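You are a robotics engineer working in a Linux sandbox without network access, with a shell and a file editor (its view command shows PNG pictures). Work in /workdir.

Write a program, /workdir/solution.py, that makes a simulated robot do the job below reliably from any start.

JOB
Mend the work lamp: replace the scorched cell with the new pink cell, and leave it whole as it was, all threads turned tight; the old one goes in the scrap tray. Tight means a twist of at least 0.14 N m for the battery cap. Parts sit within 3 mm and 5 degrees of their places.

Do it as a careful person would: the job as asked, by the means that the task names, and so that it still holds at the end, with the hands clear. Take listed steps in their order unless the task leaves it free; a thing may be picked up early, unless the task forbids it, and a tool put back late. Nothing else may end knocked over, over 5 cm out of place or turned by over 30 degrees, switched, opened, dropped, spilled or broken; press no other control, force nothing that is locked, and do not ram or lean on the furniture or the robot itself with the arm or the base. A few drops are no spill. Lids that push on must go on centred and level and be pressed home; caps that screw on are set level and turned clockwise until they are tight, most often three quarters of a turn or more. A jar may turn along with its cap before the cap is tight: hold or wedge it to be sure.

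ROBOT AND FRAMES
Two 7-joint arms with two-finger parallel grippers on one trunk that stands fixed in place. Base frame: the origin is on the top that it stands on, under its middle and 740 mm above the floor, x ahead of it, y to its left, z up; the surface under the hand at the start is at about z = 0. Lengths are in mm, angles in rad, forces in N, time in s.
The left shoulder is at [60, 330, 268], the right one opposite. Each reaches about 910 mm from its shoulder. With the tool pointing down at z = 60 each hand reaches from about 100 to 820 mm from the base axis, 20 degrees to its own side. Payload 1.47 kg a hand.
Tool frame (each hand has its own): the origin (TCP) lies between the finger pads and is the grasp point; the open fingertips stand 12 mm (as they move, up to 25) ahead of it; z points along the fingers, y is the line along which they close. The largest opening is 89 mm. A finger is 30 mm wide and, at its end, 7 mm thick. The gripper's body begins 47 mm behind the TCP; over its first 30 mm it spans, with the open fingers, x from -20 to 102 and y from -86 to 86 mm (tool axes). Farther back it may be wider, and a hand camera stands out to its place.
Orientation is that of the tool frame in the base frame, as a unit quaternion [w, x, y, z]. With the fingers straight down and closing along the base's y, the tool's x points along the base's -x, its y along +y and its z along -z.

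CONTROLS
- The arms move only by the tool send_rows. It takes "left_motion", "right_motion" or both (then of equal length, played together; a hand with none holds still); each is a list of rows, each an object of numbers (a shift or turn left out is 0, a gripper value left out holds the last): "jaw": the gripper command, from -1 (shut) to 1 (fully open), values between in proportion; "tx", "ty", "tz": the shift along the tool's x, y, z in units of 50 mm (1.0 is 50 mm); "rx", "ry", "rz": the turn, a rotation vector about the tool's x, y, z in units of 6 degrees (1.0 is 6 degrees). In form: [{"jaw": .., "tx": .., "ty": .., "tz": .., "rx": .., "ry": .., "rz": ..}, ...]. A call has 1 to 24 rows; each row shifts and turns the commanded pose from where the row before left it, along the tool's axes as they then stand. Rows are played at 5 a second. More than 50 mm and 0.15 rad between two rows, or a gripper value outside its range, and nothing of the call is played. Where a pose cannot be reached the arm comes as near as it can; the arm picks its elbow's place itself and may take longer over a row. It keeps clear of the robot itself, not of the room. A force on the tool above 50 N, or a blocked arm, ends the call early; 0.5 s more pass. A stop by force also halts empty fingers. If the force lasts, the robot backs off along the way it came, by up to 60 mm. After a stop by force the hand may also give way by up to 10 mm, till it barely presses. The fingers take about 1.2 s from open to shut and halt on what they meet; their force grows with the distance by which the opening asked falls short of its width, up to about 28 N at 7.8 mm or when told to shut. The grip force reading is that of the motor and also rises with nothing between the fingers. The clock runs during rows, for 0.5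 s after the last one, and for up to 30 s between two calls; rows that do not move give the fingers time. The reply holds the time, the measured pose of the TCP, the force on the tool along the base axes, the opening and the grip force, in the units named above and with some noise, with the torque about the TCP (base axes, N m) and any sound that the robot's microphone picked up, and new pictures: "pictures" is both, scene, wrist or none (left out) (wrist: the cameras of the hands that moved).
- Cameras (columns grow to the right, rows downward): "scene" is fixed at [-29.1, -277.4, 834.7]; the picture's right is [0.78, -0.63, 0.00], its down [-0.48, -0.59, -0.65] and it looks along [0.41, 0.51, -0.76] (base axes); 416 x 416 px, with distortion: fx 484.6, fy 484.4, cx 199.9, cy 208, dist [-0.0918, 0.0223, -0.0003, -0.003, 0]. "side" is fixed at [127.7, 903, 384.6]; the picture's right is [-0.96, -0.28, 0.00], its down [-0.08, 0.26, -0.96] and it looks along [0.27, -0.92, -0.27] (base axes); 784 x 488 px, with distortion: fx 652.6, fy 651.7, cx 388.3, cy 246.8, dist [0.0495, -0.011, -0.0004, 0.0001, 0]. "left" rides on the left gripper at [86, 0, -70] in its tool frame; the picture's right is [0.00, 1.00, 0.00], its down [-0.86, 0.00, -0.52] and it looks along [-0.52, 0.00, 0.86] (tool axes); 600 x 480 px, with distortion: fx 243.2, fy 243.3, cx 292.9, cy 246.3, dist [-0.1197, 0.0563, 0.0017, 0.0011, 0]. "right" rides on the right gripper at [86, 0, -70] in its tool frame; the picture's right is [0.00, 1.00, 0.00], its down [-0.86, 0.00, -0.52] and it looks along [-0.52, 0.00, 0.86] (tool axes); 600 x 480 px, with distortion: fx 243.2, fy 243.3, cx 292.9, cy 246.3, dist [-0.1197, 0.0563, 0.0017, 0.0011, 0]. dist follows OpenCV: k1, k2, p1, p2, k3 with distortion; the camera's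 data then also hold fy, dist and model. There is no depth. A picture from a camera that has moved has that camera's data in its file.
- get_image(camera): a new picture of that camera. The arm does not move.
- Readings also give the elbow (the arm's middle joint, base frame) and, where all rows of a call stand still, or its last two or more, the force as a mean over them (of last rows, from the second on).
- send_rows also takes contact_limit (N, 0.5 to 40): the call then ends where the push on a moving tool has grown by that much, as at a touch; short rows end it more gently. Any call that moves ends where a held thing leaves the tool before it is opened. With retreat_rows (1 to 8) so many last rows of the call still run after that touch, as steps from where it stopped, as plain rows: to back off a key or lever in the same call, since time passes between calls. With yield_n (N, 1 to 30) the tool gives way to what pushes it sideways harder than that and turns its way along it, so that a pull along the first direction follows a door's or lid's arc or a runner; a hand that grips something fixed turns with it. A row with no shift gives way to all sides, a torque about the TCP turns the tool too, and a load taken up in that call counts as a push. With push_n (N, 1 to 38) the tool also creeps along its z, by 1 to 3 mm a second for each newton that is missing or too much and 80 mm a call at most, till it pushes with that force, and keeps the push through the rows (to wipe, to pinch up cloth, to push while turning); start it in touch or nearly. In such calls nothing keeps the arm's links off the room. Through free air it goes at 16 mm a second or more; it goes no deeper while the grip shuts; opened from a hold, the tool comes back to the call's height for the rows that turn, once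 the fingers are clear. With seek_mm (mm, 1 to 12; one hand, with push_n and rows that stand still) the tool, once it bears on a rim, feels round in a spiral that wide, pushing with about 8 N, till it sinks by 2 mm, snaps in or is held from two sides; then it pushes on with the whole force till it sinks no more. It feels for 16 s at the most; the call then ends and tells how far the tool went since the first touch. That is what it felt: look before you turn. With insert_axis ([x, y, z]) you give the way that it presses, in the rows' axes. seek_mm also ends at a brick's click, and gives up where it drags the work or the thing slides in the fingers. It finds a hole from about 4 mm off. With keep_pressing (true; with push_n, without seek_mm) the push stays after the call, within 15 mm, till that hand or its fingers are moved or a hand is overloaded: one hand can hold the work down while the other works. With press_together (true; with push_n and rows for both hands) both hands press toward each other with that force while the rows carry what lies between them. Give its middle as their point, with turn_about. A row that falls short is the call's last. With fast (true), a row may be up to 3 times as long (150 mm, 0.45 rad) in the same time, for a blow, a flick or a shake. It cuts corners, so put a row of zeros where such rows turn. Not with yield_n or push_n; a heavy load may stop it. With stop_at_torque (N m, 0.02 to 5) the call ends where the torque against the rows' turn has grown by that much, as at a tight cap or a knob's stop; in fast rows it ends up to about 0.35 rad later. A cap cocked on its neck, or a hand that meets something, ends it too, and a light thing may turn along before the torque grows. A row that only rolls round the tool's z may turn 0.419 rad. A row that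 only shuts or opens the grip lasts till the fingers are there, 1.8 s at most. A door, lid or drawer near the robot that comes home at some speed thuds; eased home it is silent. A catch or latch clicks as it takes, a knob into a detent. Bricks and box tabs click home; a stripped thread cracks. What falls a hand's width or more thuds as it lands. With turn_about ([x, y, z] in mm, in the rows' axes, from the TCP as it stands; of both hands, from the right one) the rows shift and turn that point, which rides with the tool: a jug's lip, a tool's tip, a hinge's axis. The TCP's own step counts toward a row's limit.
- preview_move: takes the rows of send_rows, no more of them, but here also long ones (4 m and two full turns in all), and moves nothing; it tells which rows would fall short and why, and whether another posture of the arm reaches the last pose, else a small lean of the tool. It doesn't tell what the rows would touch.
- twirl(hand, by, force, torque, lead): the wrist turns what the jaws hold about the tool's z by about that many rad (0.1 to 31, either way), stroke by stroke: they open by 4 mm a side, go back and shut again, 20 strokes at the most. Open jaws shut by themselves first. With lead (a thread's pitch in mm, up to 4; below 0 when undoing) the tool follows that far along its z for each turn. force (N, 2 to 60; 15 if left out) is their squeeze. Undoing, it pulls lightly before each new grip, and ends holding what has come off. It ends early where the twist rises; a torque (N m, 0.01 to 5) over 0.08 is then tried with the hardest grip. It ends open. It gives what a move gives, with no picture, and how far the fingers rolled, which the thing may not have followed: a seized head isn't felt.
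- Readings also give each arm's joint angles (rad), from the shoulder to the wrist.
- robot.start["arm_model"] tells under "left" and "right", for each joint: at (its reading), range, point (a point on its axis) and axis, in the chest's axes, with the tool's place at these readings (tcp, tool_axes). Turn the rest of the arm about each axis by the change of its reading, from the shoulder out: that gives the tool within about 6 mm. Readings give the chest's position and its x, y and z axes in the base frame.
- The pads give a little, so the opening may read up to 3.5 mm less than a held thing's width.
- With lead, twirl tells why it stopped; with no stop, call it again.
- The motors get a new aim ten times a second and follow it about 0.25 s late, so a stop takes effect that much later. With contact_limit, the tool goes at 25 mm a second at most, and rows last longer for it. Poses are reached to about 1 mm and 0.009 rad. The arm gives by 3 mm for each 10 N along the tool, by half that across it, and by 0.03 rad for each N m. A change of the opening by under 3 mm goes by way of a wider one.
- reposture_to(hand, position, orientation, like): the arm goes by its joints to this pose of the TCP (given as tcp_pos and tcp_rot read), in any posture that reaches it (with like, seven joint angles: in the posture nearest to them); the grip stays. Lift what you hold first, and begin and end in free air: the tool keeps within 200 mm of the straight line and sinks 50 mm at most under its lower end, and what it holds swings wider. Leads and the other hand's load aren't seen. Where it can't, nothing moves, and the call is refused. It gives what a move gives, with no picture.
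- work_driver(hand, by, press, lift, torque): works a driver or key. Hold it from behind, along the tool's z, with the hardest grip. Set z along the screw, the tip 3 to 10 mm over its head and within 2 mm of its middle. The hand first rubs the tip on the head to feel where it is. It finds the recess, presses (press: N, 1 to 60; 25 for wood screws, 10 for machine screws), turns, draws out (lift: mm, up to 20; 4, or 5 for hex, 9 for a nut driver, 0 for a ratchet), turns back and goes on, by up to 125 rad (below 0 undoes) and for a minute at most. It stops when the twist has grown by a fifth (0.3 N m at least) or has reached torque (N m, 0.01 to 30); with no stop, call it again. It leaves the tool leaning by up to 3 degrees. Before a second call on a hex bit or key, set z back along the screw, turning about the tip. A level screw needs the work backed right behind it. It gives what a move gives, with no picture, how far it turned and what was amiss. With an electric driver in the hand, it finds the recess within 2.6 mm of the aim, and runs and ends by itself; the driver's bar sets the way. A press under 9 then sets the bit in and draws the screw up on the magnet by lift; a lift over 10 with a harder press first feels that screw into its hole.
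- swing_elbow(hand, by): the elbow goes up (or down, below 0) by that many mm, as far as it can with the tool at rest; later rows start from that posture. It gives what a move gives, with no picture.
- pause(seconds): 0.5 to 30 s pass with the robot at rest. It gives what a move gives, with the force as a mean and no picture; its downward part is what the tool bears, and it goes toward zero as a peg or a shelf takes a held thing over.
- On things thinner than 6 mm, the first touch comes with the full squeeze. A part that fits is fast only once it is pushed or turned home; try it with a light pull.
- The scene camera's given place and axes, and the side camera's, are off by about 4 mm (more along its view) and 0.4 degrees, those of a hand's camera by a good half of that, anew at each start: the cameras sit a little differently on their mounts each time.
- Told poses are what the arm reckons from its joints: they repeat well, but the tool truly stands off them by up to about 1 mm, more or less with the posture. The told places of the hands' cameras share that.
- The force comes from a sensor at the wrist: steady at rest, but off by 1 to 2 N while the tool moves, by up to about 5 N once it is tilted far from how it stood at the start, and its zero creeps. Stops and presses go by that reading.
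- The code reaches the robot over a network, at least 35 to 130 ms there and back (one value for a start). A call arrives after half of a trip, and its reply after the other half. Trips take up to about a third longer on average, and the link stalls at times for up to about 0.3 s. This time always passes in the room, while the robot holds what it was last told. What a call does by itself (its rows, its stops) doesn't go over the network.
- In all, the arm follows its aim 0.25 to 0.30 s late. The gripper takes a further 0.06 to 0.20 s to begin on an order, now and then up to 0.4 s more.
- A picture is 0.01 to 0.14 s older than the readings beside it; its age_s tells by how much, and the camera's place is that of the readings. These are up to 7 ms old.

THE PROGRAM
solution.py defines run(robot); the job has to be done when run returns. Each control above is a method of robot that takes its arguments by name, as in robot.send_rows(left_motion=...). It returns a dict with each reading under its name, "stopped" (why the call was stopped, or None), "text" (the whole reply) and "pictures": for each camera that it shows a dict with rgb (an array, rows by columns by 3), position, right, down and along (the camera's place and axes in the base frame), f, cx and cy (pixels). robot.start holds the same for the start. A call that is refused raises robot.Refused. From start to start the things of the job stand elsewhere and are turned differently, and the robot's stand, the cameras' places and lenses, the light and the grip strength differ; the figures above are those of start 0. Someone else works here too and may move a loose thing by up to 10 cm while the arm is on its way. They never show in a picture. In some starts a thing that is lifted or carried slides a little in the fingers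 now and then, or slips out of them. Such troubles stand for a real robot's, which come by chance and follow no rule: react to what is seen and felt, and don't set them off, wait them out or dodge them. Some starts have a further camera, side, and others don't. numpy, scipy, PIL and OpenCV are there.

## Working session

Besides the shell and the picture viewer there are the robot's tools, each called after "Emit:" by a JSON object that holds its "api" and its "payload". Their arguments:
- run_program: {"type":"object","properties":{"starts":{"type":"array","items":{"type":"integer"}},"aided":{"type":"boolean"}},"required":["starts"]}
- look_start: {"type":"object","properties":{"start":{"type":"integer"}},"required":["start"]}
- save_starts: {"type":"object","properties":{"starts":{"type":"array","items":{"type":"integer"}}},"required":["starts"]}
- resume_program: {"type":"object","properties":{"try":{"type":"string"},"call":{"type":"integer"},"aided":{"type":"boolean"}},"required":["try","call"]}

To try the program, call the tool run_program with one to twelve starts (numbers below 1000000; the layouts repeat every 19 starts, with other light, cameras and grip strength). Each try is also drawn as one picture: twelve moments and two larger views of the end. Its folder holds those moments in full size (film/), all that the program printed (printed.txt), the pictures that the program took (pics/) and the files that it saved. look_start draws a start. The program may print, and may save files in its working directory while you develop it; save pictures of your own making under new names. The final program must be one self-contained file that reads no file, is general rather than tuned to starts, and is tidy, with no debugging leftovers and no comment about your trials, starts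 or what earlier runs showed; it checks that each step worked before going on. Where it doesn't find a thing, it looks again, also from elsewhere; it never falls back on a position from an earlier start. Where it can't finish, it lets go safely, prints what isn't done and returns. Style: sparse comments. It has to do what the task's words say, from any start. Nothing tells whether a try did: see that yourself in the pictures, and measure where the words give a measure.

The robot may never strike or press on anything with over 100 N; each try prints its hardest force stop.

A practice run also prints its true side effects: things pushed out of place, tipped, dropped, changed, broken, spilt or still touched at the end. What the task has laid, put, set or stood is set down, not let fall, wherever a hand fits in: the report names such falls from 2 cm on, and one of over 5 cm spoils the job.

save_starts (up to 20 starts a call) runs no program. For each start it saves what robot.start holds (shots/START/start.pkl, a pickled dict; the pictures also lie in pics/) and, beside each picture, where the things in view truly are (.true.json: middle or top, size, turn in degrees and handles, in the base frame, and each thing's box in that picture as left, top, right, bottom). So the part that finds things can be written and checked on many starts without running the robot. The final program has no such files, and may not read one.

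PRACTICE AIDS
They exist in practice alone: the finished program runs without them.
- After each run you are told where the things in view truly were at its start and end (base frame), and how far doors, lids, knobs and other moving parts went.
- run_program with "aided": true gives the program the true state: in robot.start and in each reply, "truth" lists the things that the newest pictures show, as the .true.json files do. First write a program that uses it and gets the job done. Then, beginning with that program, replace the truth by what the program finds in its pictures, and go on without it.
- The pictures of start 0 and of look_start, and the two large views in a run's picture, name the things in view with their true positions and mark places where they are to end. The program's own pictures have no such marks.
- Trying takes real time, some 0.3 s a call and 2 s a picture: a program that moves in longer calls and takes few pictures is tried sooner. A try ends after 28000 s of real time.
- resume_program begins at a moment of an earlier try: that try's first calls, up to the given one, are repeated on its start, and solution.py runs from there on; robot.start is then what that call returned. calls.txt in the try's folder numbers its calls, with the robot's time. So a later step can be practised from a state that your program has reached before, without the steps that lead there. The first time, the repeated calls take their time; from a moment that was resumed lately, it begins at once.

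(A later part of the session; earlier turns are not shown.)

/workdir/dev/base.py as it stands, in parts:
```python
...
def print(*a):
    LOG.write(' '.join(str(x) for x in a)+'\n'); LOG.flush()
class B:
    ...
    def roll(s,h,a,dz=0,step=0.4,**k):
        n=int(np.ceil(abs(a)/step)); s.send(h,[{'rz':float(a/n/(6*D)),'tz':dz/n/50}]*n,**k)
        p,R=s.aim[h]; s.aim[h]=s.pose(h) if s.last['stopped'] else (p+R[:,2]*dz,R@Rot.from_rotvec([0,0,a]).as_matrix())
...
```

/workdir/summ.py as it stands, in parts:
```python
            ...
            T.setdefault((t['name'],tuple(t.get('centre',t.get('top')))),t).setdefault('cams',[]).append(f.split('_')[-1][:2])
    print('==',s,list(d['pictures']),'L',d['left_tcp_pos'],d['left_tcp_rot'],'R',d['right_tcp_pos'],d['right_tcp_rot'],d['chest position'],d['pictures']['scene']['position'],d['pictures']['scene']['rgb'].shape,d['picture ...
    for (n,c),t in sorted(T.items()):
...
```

View /workdir/v/m.jpg

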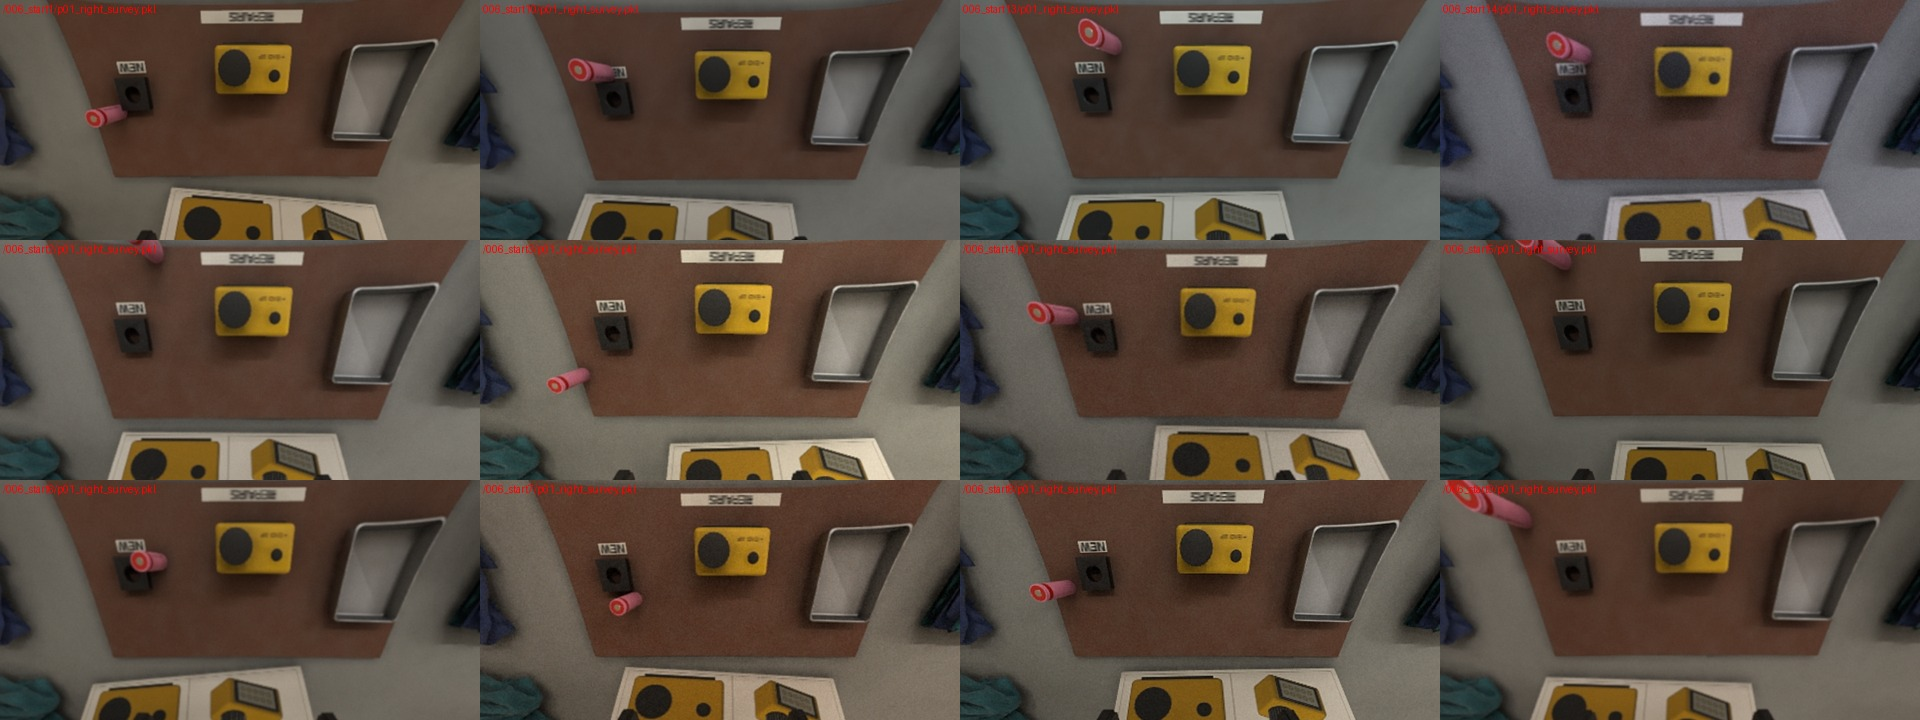

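```bash
cd /workdir; mkdir -p src; cat > src/a_vision.py <<'E'
"""Replaces the work lamp's scorched cell. Lengths are in mm, angles in rad, forces in N."""
from dataclasses import dataclass

import cv2
import numpy as np
from scipy import ndimage
from scipy.optimize import least_squares
from scipy.spatial.transform import Rotation

DEG = np.pi / 180
UP = np.array([0.0, 0.0, 1.0])


def turn(rotvec):
    return cv2.Rodrigues(np.asarray(rotvec, float))[0]


def unit(v):
    return np.asarray(v, float) / max(np.linalg.norm(v), 1e-9)


def heading(angle):
    return np.array([np.cos(angle), np.sin(angle), 0.0])


def bearing(v):
    return float(np.arctan2(v[1], v[0]))


def wrap(angle):
    return (angle + np.pi) % (2 * np.pi) - np.pi


def at(point, z):
    return np.array([point[0], point[1], z], float)


def apart(a, b):
    return float(np.hypot(a[0] - b[0], a[1] - b[1]))


def prism(half_x, half_y, radius, levels, steps=8):
    """Corner points of an upright box with rounded corners, at the given heights."""
    a = (np.arange(4 * steps) + 0.5) * np.pi / (2 * steps)
    x = np.sign(np.cos(a)) * (half_x - radius) + radius * np.cos(a)
    y = np.sign(np.sin(a)) * (half_y - radius) + radius * np.sin(a)
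    return np.vstack([np.c_[x, y, np.full(len(a), z)] for z in levels])


def cylinder(radius, bottom, top):
    return prism(radius, radius, radius, (bottom, top))


class View:
    """A picture with its camera; mount corrects the camera's told pose (shift, turn)."""

    def __init__(self, picture, mount=np.zeros(6)):
        self.rgb = np.asarray(picture["rgb"], np.float32)
        self.told_pos = np.array(picture["position"], float)
        self.told_axes = np.array([picture["right"], picture["down"], picture["along"]], float).T
        f = picture["f"]
        self.lens = np.array([[f, 0, picture["cx"]], [0, picture.get("fy", f), picture["cy"]], [0, 0, 1]], float)
        self.dist = np.array(picture.get("dist", np.zeros(5)), float)
        self.set_mount(mount)

    def set_mount(self, mount):
        self.pos = self.told_pos + self.told_axes @ mount[:3]
        self.axes = self.told_axes @ turn(mount[3:])

    def project(self, points):
        q = (np.atleast_2d(points) - self.pos) @ self.axes
        x, y = np.clip(q[:, :2] / np.maximum(q[:, 2:], 1.0), -4, 4).T
        k1, k2, p1, p2, k3 = self.dist
        r2 = x * x + y * y
        radial = 1 + r2 * (k1 + r2 * (k2 + r2 * k3))
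        u = x * radial + 2 * p1 * x * y + p2 * (r2 + 2 * x * x)
        v = y * radial + p1 * (r2 + 2 * y * y) + 2 * p2 * x * y
        return np.c_[u, v] * np.diag(self.lens)[:2] + self.lens[:2, 2]

    def on_level(self, pixels, z):
        flat = cv2.undistortPoints(np.asarray(pixels, float).reshape(-1, 1, 2), self.lens, self.dist)[:, 0]
        rays = np.c_[flat, np.ones(len(flat))] @ self.axes.T
        return self.pos + rays * ((z - self.pos[2]) / np.minimum(rays[:, 2:], -0.05))


def sample(image, pixels):
    return ndimage.map_coordinates(image, [pixels[..., 1], pixels[..., 0]], order=1, mode="nearest")


def blobs(mask, least):
    count, labels, stats, _ = cv2.connectedComponentsWithStats(mask.astype(np.uint8))
    order = sorted(range(1, count), key=lambda i: -stats[i, cv2.CC_STAT_AREA])
    return [labels == i for i in order[:12] if stats[i, cv2.CC_STAT_AREA] >= least]


def edge_points(blob, score):
    """Sub-pixel points on the convex parts of a blob's outline, where score falls most steeply."""
    contour = max(cv2.findContours(blob.astype(np.uint8), cv2.RETR_EXTERNAL, cv2.CHAIN_APPROX_NONE)[0], key=len)
    hull = cv2.convexHull(contour)
    points = contour[:: 1 + len(contour) // 160, 0].astype(float)
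    if len(hull) < 3:
        return points
    inside = np.all((points > 3) & (points < np.array(blob.shape[::-1]) - 4), axis=1)
    points = points[inside & (outside_by(hull[:, 0].astype(float), points) > -2)]
    soft = cv2.GaussianBlur(cv2.fillConvexPoly(np.zeros(blob.shape, np.float32), hull, 1), (0, 0), 2)
    normals = np.stack([sample(soft, points - d) - sample(soft, points + d) for d in np.eye(2)], axis=1)
    normals /= np.linalg.norm(normals, axis=1, keepdims=True) + 1e-9
    steps = np.arange(-3, 3.6, 0.25)
    line = points[:, None] + steps[:, None] * normals[:, None]
    smooth = cv2.GaussianBlur(score, (0, 0), 0.6)
    fall = sample(smooth, line - 0.6 * normals[:, None]) - sample(smooth, line + 0.6 * normals[:, None])
    weight = np.maximum(fall - 0.6 * fall.max(axis=1, keepdims=True), 0) + 1e-9
    return points + normals * ((weight @ steps) / weight.sum(axis=1))[:, None]


def outline(view, points):
    pixels = view.project(points)
    return pixels[cv2.convexHull(pixels.astype(np.float32), returnPoints=False)[:, 0]]


def outside_by(polygon, pixels):
    side = np.roll(polygon, -1, axis=0) - polygon
    normal = np.c_[side[:, 1], -side[:, 0]] / (np.linalg.norm(side, axis=1, keepdims=True) + 1e-12)
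    return (pixels @ normal.T - (polygon * normal).sum(axis=1)).max(axis=1)
E
cat > dev/t1.py <<'E'
import sys,glob,pickle; sys.path.insert(0,'src')
from a_vision import *
np.set_printoptions(precision=2,suppress=True,linewidth=200)
def load(f):
    r=pickle.load(open(f,'rb')); return View(r['pictures']['right']),{t['name']:t for t in r['truth']},r['last']
def col(v,P):
    u=v.project(np.array(P,float))[0].round().astype(int); return v.rgb[u[1]-1:u[1]+2,u[0]-1:u[0]+2].reshape(-1,3).mean(0).astype(int)
if __name__=='__main__':
  for d in sorted(glob.glob('runs/006*')):
    v,T,L=load(glob.glob(d+'/p01*')[0]); c=np.array(T['battery cap']['centre'])
    o=[col(v,at(c+[100,0,0],10)),col(v,at(c+[0,-320*0+-270,0],0)),col(v,at(c+[15,28,0],64)),col(v,at(c,93)),col(v,at(T['scrap tray']['centre'],14))]
    v,T,L=load(sorted(glob.glob(d+'/*_pink.pkl'))[0]); p=np.array(T['pink cell']['centre'])
    o+=[col(v,p+[-10,0,0]),col(v,p+[-10,0,-30]),col(v,at(p+[0,40,0],10))]
    v,T,L=load(sorted(glob.glob(d+'/*_cap.pkl'))[0]); p=np.array(T['battery cap']['centre'])
    o+=[col(v,at(p,39)),col(v,at(p+[-17,0,0],22)),col(v,at(p+[-24,0,0],10)),col(v,at(p+[0,-60,0],10))]
    print(d[14:].ljust(2),*o)
E
python3 dev/t1.py
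```

```text
1  [80 54 40] [103  97  86] [150 111  24] [38 35 30] [116 109  99] [152  83  94] [99 55 61] [35 31 27] [31 26 23] [17 11  8] [58 38 27] [77 50 37]
10 [76 55 44] [97 95 90] [139 107  25] [37 36 36] [114 112 111] [113  63  76] [55 37 30] [65 45 36] [28 26 25] [14  9  6] [44 29 21] [72 50 39]
13 [77 58 48] [100 104 100] [153 126  32] [38 40 40] [114 119 119] [148  90 110] [107  69  78] [78 59 49] [27 28 27] [13 11 10] [48 34 27] [72 53 43]
14 [82 60 55] [105 106 112] [156 123  33] [39 40 44] [120 121 132] [141  83 108] [89 56 66] [80 57 53] [28 28 29] [14 10 12] [62 43 39] [72 51 47]
2  [85 61 49] [113 111 104] [164 125  30] [44 42 40] [127 122 118] [172 105 119] [108  80  83] [88 62 49] [34 32 30] [16 13 10] [58 39 30] [86 59 46]
3  [101  69  54] [124 118 105] [186 141  32] [48 46 41] [150 144 132] [170  97 107] [142  81  89] [89 59 42] [39 37 31] [27 20 14] [73 49 37] [92 63 46]
4  [81 56 44] [104 100  92] [147 110  25] [41 39 36] [121 117 111] [144  80  91] [92 57 56] [111 102  93] [33 31 27] [19 13 11] [67 44 34] [87 58 45]
5  [73 52 39] [97 94 87] [145 112  26] [34 32 31] [117 116 111] [128  76  89] [112  65  76] [63 43 33] [26 23 21] [14 10  7] [53 37 28] [65 44 33]
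6  [77 53 40] [101  97  88] [148 110  24] [38 35 32] [116 109 104] [165  91 104] [130  73  81] [86 59 45] [34 31 28] [20 14 11] [67 44 32] [84 57 43]
7  [84 54 40] [112 100  89] [162 118  25] [42 38 33] [126 116 105] [140  76  83] [83 47 50] [75 47 33] [32 27 22] [17 10  6] [64 43 32] [78 50 35]
8  [80 56 42] [107 102  92] [153 116  25] [42 38 35] [129 123 116] [149  81  93] [122  69  76] [34 30 28] [33 29 25] [18 14 10] [60 40 30] [79 53 40]
9  [83 55 43] [103  96  86] [154 113  25] [39 35 32] [119 111 105] [156  87  98] [130  70  79] [83 54 42] [34 30 26] [19 13  9] [66 44 34] [87 59 44]
```

```bash
cd /workdir; python3 - <<'E'
s=open('src/a_vision.py').read()
s=s.replace('''    def __init__(self, picture, mount=np.zeros(6)):
        self.rgb = np.asarray(picture["rgb"], np.float32)
''','''    def __init__(self, picture, gains=None, mount=np.zeros(6)):
        rgb = np.asarray(picture["rgb"], np.float32)
        self.gains = balance(rgb) if gains is None else gains
        self.rgb = rgb * self.gains
        self.masks, self.scores = colours(self.rgb)
''')
s=s.replace('''class View:''','''def balance(rgb):
    """Channel gains that bring the brown board to its reference colour."""
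    soft = cv2.GaussianBlur(rgb, (0, 0), 1.5)
    r, g, b = np.moveaxis(soft / (soft.sum(axis=2, keepdims=True) + 1), 2, 0)
    brown = (r - g > 0.07) & (r - g < 0.24) & (g - b > -0.02) & (g - b < 0.14) & (soft[..., 0] > 45)
    if brown.sum() < 2000:
        return np.ones(3, np.float32)
    return (BOARD_COLOUR / np.median(soft[brown], axis=0)).astype(np.float32)


def colours(rgb):
    """For each colour, a mask and a score that is high inside things of that colour."""
    r, g, b = np.moveaxis(cv2.GaussianBlur(rgb, (0, 0), 0.9), 2, 0)
    total = r + g + b + 1
    masks = {
        "yellow": (g - b > 0.18 * total) & (g > 40) & (r > g),
        "pink": (r + b - 2 * g > 0.15 * total) & (r + b - 2 * g > 26) & (r > b),
        "black": (total < 165) & (abs(r - b) < 14),
        "board": (r - g > 0.07 * total) & (r - g < 0.2 * total) & (g > b) & (g - b < 0.13 * total) & (r > 36),
        "grey": (total > 165) & (abs(r - g) + abs(g - b) < 0.08 * total),
    }
    r, g, b = np.moveaxis(rgb, 2, 0)
    return masks, {"yellow": (r + g) / 2 - b, "pink": r + b - 2 * g, "black": -r}


class View:''')
s=s.replace('''UP = np.array([0.0, 0.0, 1.0])
''','''UP = np.array([0.0, 0.0, 1.0])
BOARD_COLOUR = np.array([80.0, 57.0, 46.0])
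''')
open('src/a_vision.py','w').write(s)
E
cat > dev/t2.py <<'E'
from t1 import *
def paint(v):
    o=(v.rgb*0.6).clip(0,255).astype(np.uint8)
    for k,c in dict(board=(90,40,0),grey=(150,150,150),yellow=(255,255,0),pink=(255,0,255),black=(0,0,255)).items(): o[v.masks[k]]=c
    return o
if __name__=='__main__':
  rows=[]
  for d,fs in (('runs/006_start14',['p02','*_pink.','*_cap.','*_pinkheld.']),('runs/006_start7',['p08','*_neck','*_oldheld','*_pinkheld'])):
    g=load(glob.glob(d+'/p01*')[0])[0].gains
    vs=[View(pickle.load(open(sorted(glob.glob(d+'/'+f+'*'))[:3][-1 if 'old' not in f else 1],'rb'))['pictures']['right'],g) for f in fs]
    rows+= [np.hstack([v.rgb.clip(0,255).astype(np.uint8)[90:360,80:520] for v in vs]),np.hstack([paint(v)[90:360,80:520] for v in vs])]
  cv2.imwrite('v/m.png',np.vstack(rows)[...,::-1])
E
python3 dev/t2.py
```

```text
(no output)
```

View /workdir/v/m.png

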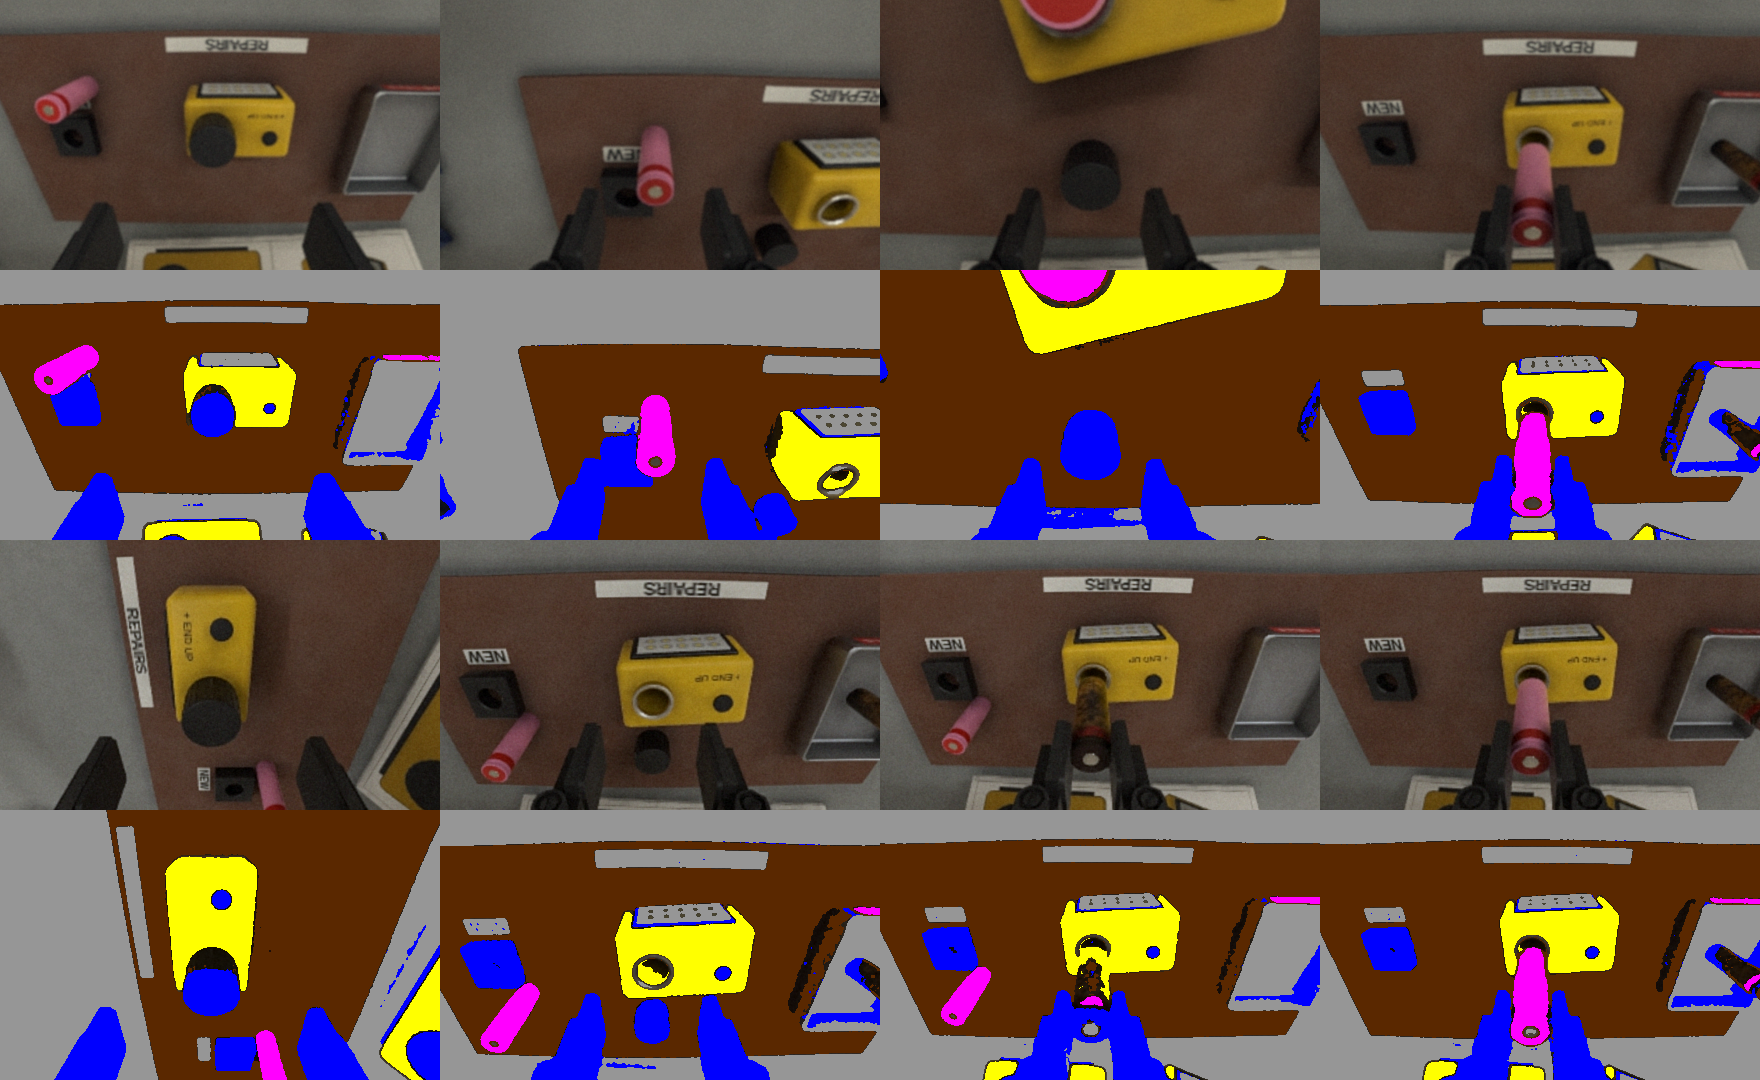

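```bash
cd /workdir; cat > dev/t3.py <<'E'
from t1 import *
def body(a,b,rho,H,e):
    return np.vstack([prism(a,b,rho,(0,H-e),3),prism(a-e,b-e,max(rho-e,0.1),(H,),3)])
def place(pts,x): return pts@turn([0,0,x[2]]).T+[x[0],x[1],10]
def pick(bl,u): return min(bl,key=lambda b:np.linalg.norm(np.argwhere(b).mean(0)[::-1]-u))
def feats(v,x):
    Y=pick(blobs(v.masks['yellow'],800),v.project(place(np.array([[0,0,40.]]),x))[0])
    holes=ndimage.binary_fill_holes(Y)&~Y
    B=pick(blobs(holes,40),v.project(place(np.array([[-25,7,55.]]),x))[0])
    return edge_points(Y,v.scores['yellow']),edge_points(B,v.scores['black'])
out={}
for d in sorted(glob.glob('runs/006*')):
    L=[load(f) for f in sorted(glob.glob(d+'/*_cal.pkl')+glob.glob(d+'/p01*'))]
    c=np.array(L[0][1]['battery cap']['centre']); x0=np.array([c[0],c[1]+22,-np.pi/2])
    F=[feats(v,x0) for v,_,_ in L]
    def res(p):
        r=[]
        for (v,_,_),(Y,B) in zip(L,F):
            v.set_mount(p[3:9])
            r+=[outside_by(outline(v,place(body(*p[9:14]),p)),Y),outside_by(outline(v,place(cylinder(p[16],p[12],p[12]+p[17])+[p[14],p[15],0],p)),B)]
        return np.concatenate(r+[p[3:6]/3,p[6:9]/0.005])
    s=least_squares(res,np.r_[x0,np.zeros(6),45,26,4,54,1.5,-25,7,6.5,2],loss='cauchy',f_scale=0.4,x_scale=np.r_[1,1,.02,1,1,1,.005,.005,.005,np.ones(9)],max_nfev=25)
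    p=s.x; out[d]=p
    v,T,_=load(glob.glob(d+'/*_neck.pkl')[0]); v.set_mount(p[3:9]); Y,B=feats(v,p)
    q=least_squares(lambda q:np.r_[outside_by(outline(v,place(body(*p[9:14]),q)),Y),outside_by(outline(v,place(cylinder(p[16],p[12],p[12]+p[17])+[p[14],p[15],0],q)),B)],p[:3],loss='cauchy',f_scale=0.4).x
    from scipy.optimize import minimize
    bl=cv2.GaussianBlur(v.rgb[...,2],(0,0),0.8)
    r=minimize(lambda k:-np.log(sample(bl,v.project(place(prism(k[2],k[2],k[2],(60,),16)+[k[0],k[1],0],q)))+1).mean(),[22,0,13],method='Nelder-Mead',options=dict(initial_simplex=np.array([22,0,13.])+np.r_[np.zeros((1,3)),np.eye(3)]))
    print(d[14:].ljust(2),p[:3]-x0,p[3:6],p[6:9]/DEG,p[9:],np.median(abs(s.fun)).round(2),r.x)
pickle.dump(out,open('dev/cal.pkl','wb'))
E
time python3 dev/t3.py
```

```text
1  [-0.35 -0.17  0.  ] [ 0.29 -1.78  4.44] [-0.1  -0.01  0.39] [ 44.82  25.87   5.63  50.55   3.47 -25.79   6.17   6.75   1.53] 0.14 [21.75 -3.23 11.89]
10 [0.36 0.58 0.  ] [ 0.09 -5.74  2.11] [0.23 0.07 0.41] [ 44.95  25.96   5.71  50.34   3.34 -25.89   6.12   6.73   1.58] 0.16 [21.78 -3.47 11.98]
13 [ 0.04 -0.04  0.  ] [ 1.84 -3.76  6.44] [-0.07  0.12 -0.12] [ 44.82  25.89   5.63  50.6    3.58 -25.73   6.19   6.8    1.34] 0.21 [21.7  -3.49 11.87]
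14 [0.03 0.08 0.01] [-0.59 -3.29  8.4 ] [ 0.52  0.36 -0.07] [ 44.76  25.92   5.89  49.78   3.49 -25.54   6.15   6.62   1.48] 0.22 [21.64 -3.79 11.79]
2  [-0.05  0.6   0.01] [-0.09 -3.88  8.23] [ 0.24  0.32 -0.2 ] [ 44.71  25.85   5.66  49.82   3.34 -25.67   6.22   6.66   1.49] 0.18 [21.88 -3.77 11.85]
3  [0.39 0.32 0.  ] [ 0.99 -1.68  5.78] [-0.01  0.07 -0.17] [ 44.93  25.91   5.63  50.32   3.48 -25.84   6.18   6.78   1.59] 0.18 [21.57 -3.42 11.88]
4  [-0.35  0.24 -0.  ] [-3.51 -3.09 -1.03] [-0.16 -0.04 -0.12] [ 45.02  26.09   5.7   50.21   3.26 -26.01   6.21   6.69   1.75] 0.19 [21.89 -3.51 12.05]
5  [-0.67  0.19  0.  ] [ 0.96 -1.5   7.53] [-0.2  -0.02  0.18] [ 44.64  25.77   5.28  49.91   3.11 -25.74   6.16   6.74   1.72] 0.18 [21.64 -3.48 11.87]
6  [-0.62 -0.28  0.  ] [-0.47 -2.01  9.61] [0.13 0.14 0.09] [ 45.03  26.05   5.79  50.16   3.7  -25.78   6.16   6.67   1.38] 0.22 [21.95 -3.69 11.87]
7  [-0.63  0.23  0.  ] [ 0.7  -2.62  0.02] [-0.19  0.24 -0.02] [ 44.8   25.88   5.61  49.91   3.21 -25.8    6.22   6.74   1.74] 0.19 [21.72 -3.41 11.92]
8  [ 0.15 -0.76 -0.  ] [-1.88 -0.68  6.7 ] [0.15 0.02 0.17] [ 44.66  25.76   5.3   50.69   3.36 -25.87   6.24   6.84   1.65] 0.21 [21.81 -3.03 11.9 ]
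9  [-0.55  0.19  0.01] [-0.63 -1.3   4.59] [-0.07  0.27  0.09] [ 44.95  26.01   5.71  50.23   3.41 -25.78   6.19   6.63   1.56] 0.2 [22.04 -3.28 11.93]
real	0m20.351s
user	0m31.774s
sys	0m0.415s
```

```bash
cd /workdir; python3 - <<'E'
s=open('dev/t3.py').read()
s=s.replace("return np.vstack([prism(a,b,rho,(0,H-e),3),prism(a-e,b-e,max(rho-e,0.1),(H,),3)])","return np.vstack([prism(a-e*i,b-e*i,max(rho-e*i,0.1),(e*j,H-e*j),3) for i,j in ((0,0.8),(0.25,0.25),(0.8,0))])")
open('dev/t3.py','w').write(s)
E
time python3 dev/t3.py; python3 -c "
import pickle,numpy as np
p=np.array(list(pickle.load(open('dev/cal.pkl','rb')).values()));print(p.mean(0).round(2),p.std(0).round(3))"
```

```text
1  [-0.37 -0.11  0.  ] [ 0.2  -0.24  1.01] [-0.2   0.02  0.38] [ 45.06  26.08   6.14  53.81   5.18 -25.85   6.2    6.72   1.92] 0.15 [21.9  -0.62 12.27]
10 [0.34 0.65 0.  ] [ 0.03 -3.89 -1.19] [0.2  0.09 0.39] [ 45.24  26.17   6.46  53.84   5.42 -25.86   6.14   6.7    1.87] 0.16 [21.99 -0.75 12.34]
13 [ 0.05 -0.02  0.  ] [ 1.96 -2.01  2.92] [-0.14  0.08 -0.12] [ 45.05  26.1    6.21  54.19   5.47 -25.78   6.21   6.78   1.61] 0.21 [21.86 -0.55 12.26]
14 [0.02 0.12 0.01] [-0.68 -1.48  5.  ] [ 0.47  0.39 -0.09] [ 44.99  26.11   6.45  53.36   5.37 -25.56   6.16   6.6    1.71] 0.22 [21.82 -0.97 12.18]
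2  [-0.07  0.66  0.01] [-0.1  -2.2   4.81] [ 0.18  0.32 -0.2 ] [ 44.99  26.08   6.33  53.27   5.27 -25.69   6.24   6.64   1.74] 0.17 [21.97 -1.09 12.23]
3  [0.36 0.35 0.  ] [0.89 0.2  2.53] [-0.03  0.1  -0.2 ] [ 45.14  26.08   6.21  53.89   5.48 -25.83   6.19   6.75   1.83] 0.18 [21.89 -0.73 12.23]
4  [-0.37  0.3  -0.  ] [-3.59 -1.61 -4.32] [-0.24 -0.02 -0.13] [ 45.22  26.27   6.15  53.3    4.76 -26.07   6.22   6.66   2.11] 0.2 [22.22 -0.92 12.4 ]
5  [-0.68  0.28  0.  ] [0.94 0.11 4.32] [-0.26 -0.01  0.18] [ 44.95  26.     6.01  53.19   5.13 -25.73   6.2    6.72   1.97] 0.17 [21.8  -1.06 12.23]
6  [-0.63 -0.19  0.  ] [-0.37 -0.15  5.68] [0.04 0.11 0.1 ] [ 45.36  26.35   6.57  54.02   6.06 -25.84   6.18   6.65   1.72] 0.22 [22.08 -0.82 12.3 ]
7  [-0.64  0.31  0.  ] [ 0.64 -0.53 -3.13] [-0.16  0.25 -0.03] [ 45.1   26.1    6.56  53.68   5.62 -25.69   6.23   6.72   1.85] 0.18 [21.95 -0.75 12.26]
8  [ 0.17 -0.71 -0.  ] [-1.82  0.94  3.65] [ 0.1  -0.    0.17] [ 44.85  25.9    5.74  53.88   4.94 -25.87   6.24   6.81   1.93] 0.23 [21.85 -0.54 12.24]
9  [-0.55  0.3   0.01] [-0.62  0.36  1.04] [-0.16  0.26  0.12] [ 45.3   26.26   6.5   53.75   5.5  -25.77   6.22   6.6    1.84] 0.19 [22.2  -0.66 12.32]
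[ 3.1347e+02  1.7160e+01 -1.5700e+00 -2.1000e-01 -8.7000e-01  1.8600e+00
 -0.0000e+00  0.0000e+00  0.0000e+00  4.5110e+01  2.6120e+01  6.2800e+00
  5.3680e+01  5.3500e+00 -2.5790e+01  6.2000e+00  6.7000e+00  1.8400e+00] [1.8813e+01 3.8195e+01 3.0000e-03 1.3730e+00 1.3230e+00 3.1330e+00
 4.0000e-03 2.0000e-03 3.0000e-03 1.4700e-01 1.1600e-01 2.3800e-01
 3.1100e-01 3.2100e-01 1.1900e-01 3.0000e-02 6.4000e-02 1.2900e-01]
real	0m20.820s
user	0m33.175s
sys	0m0.362s
```

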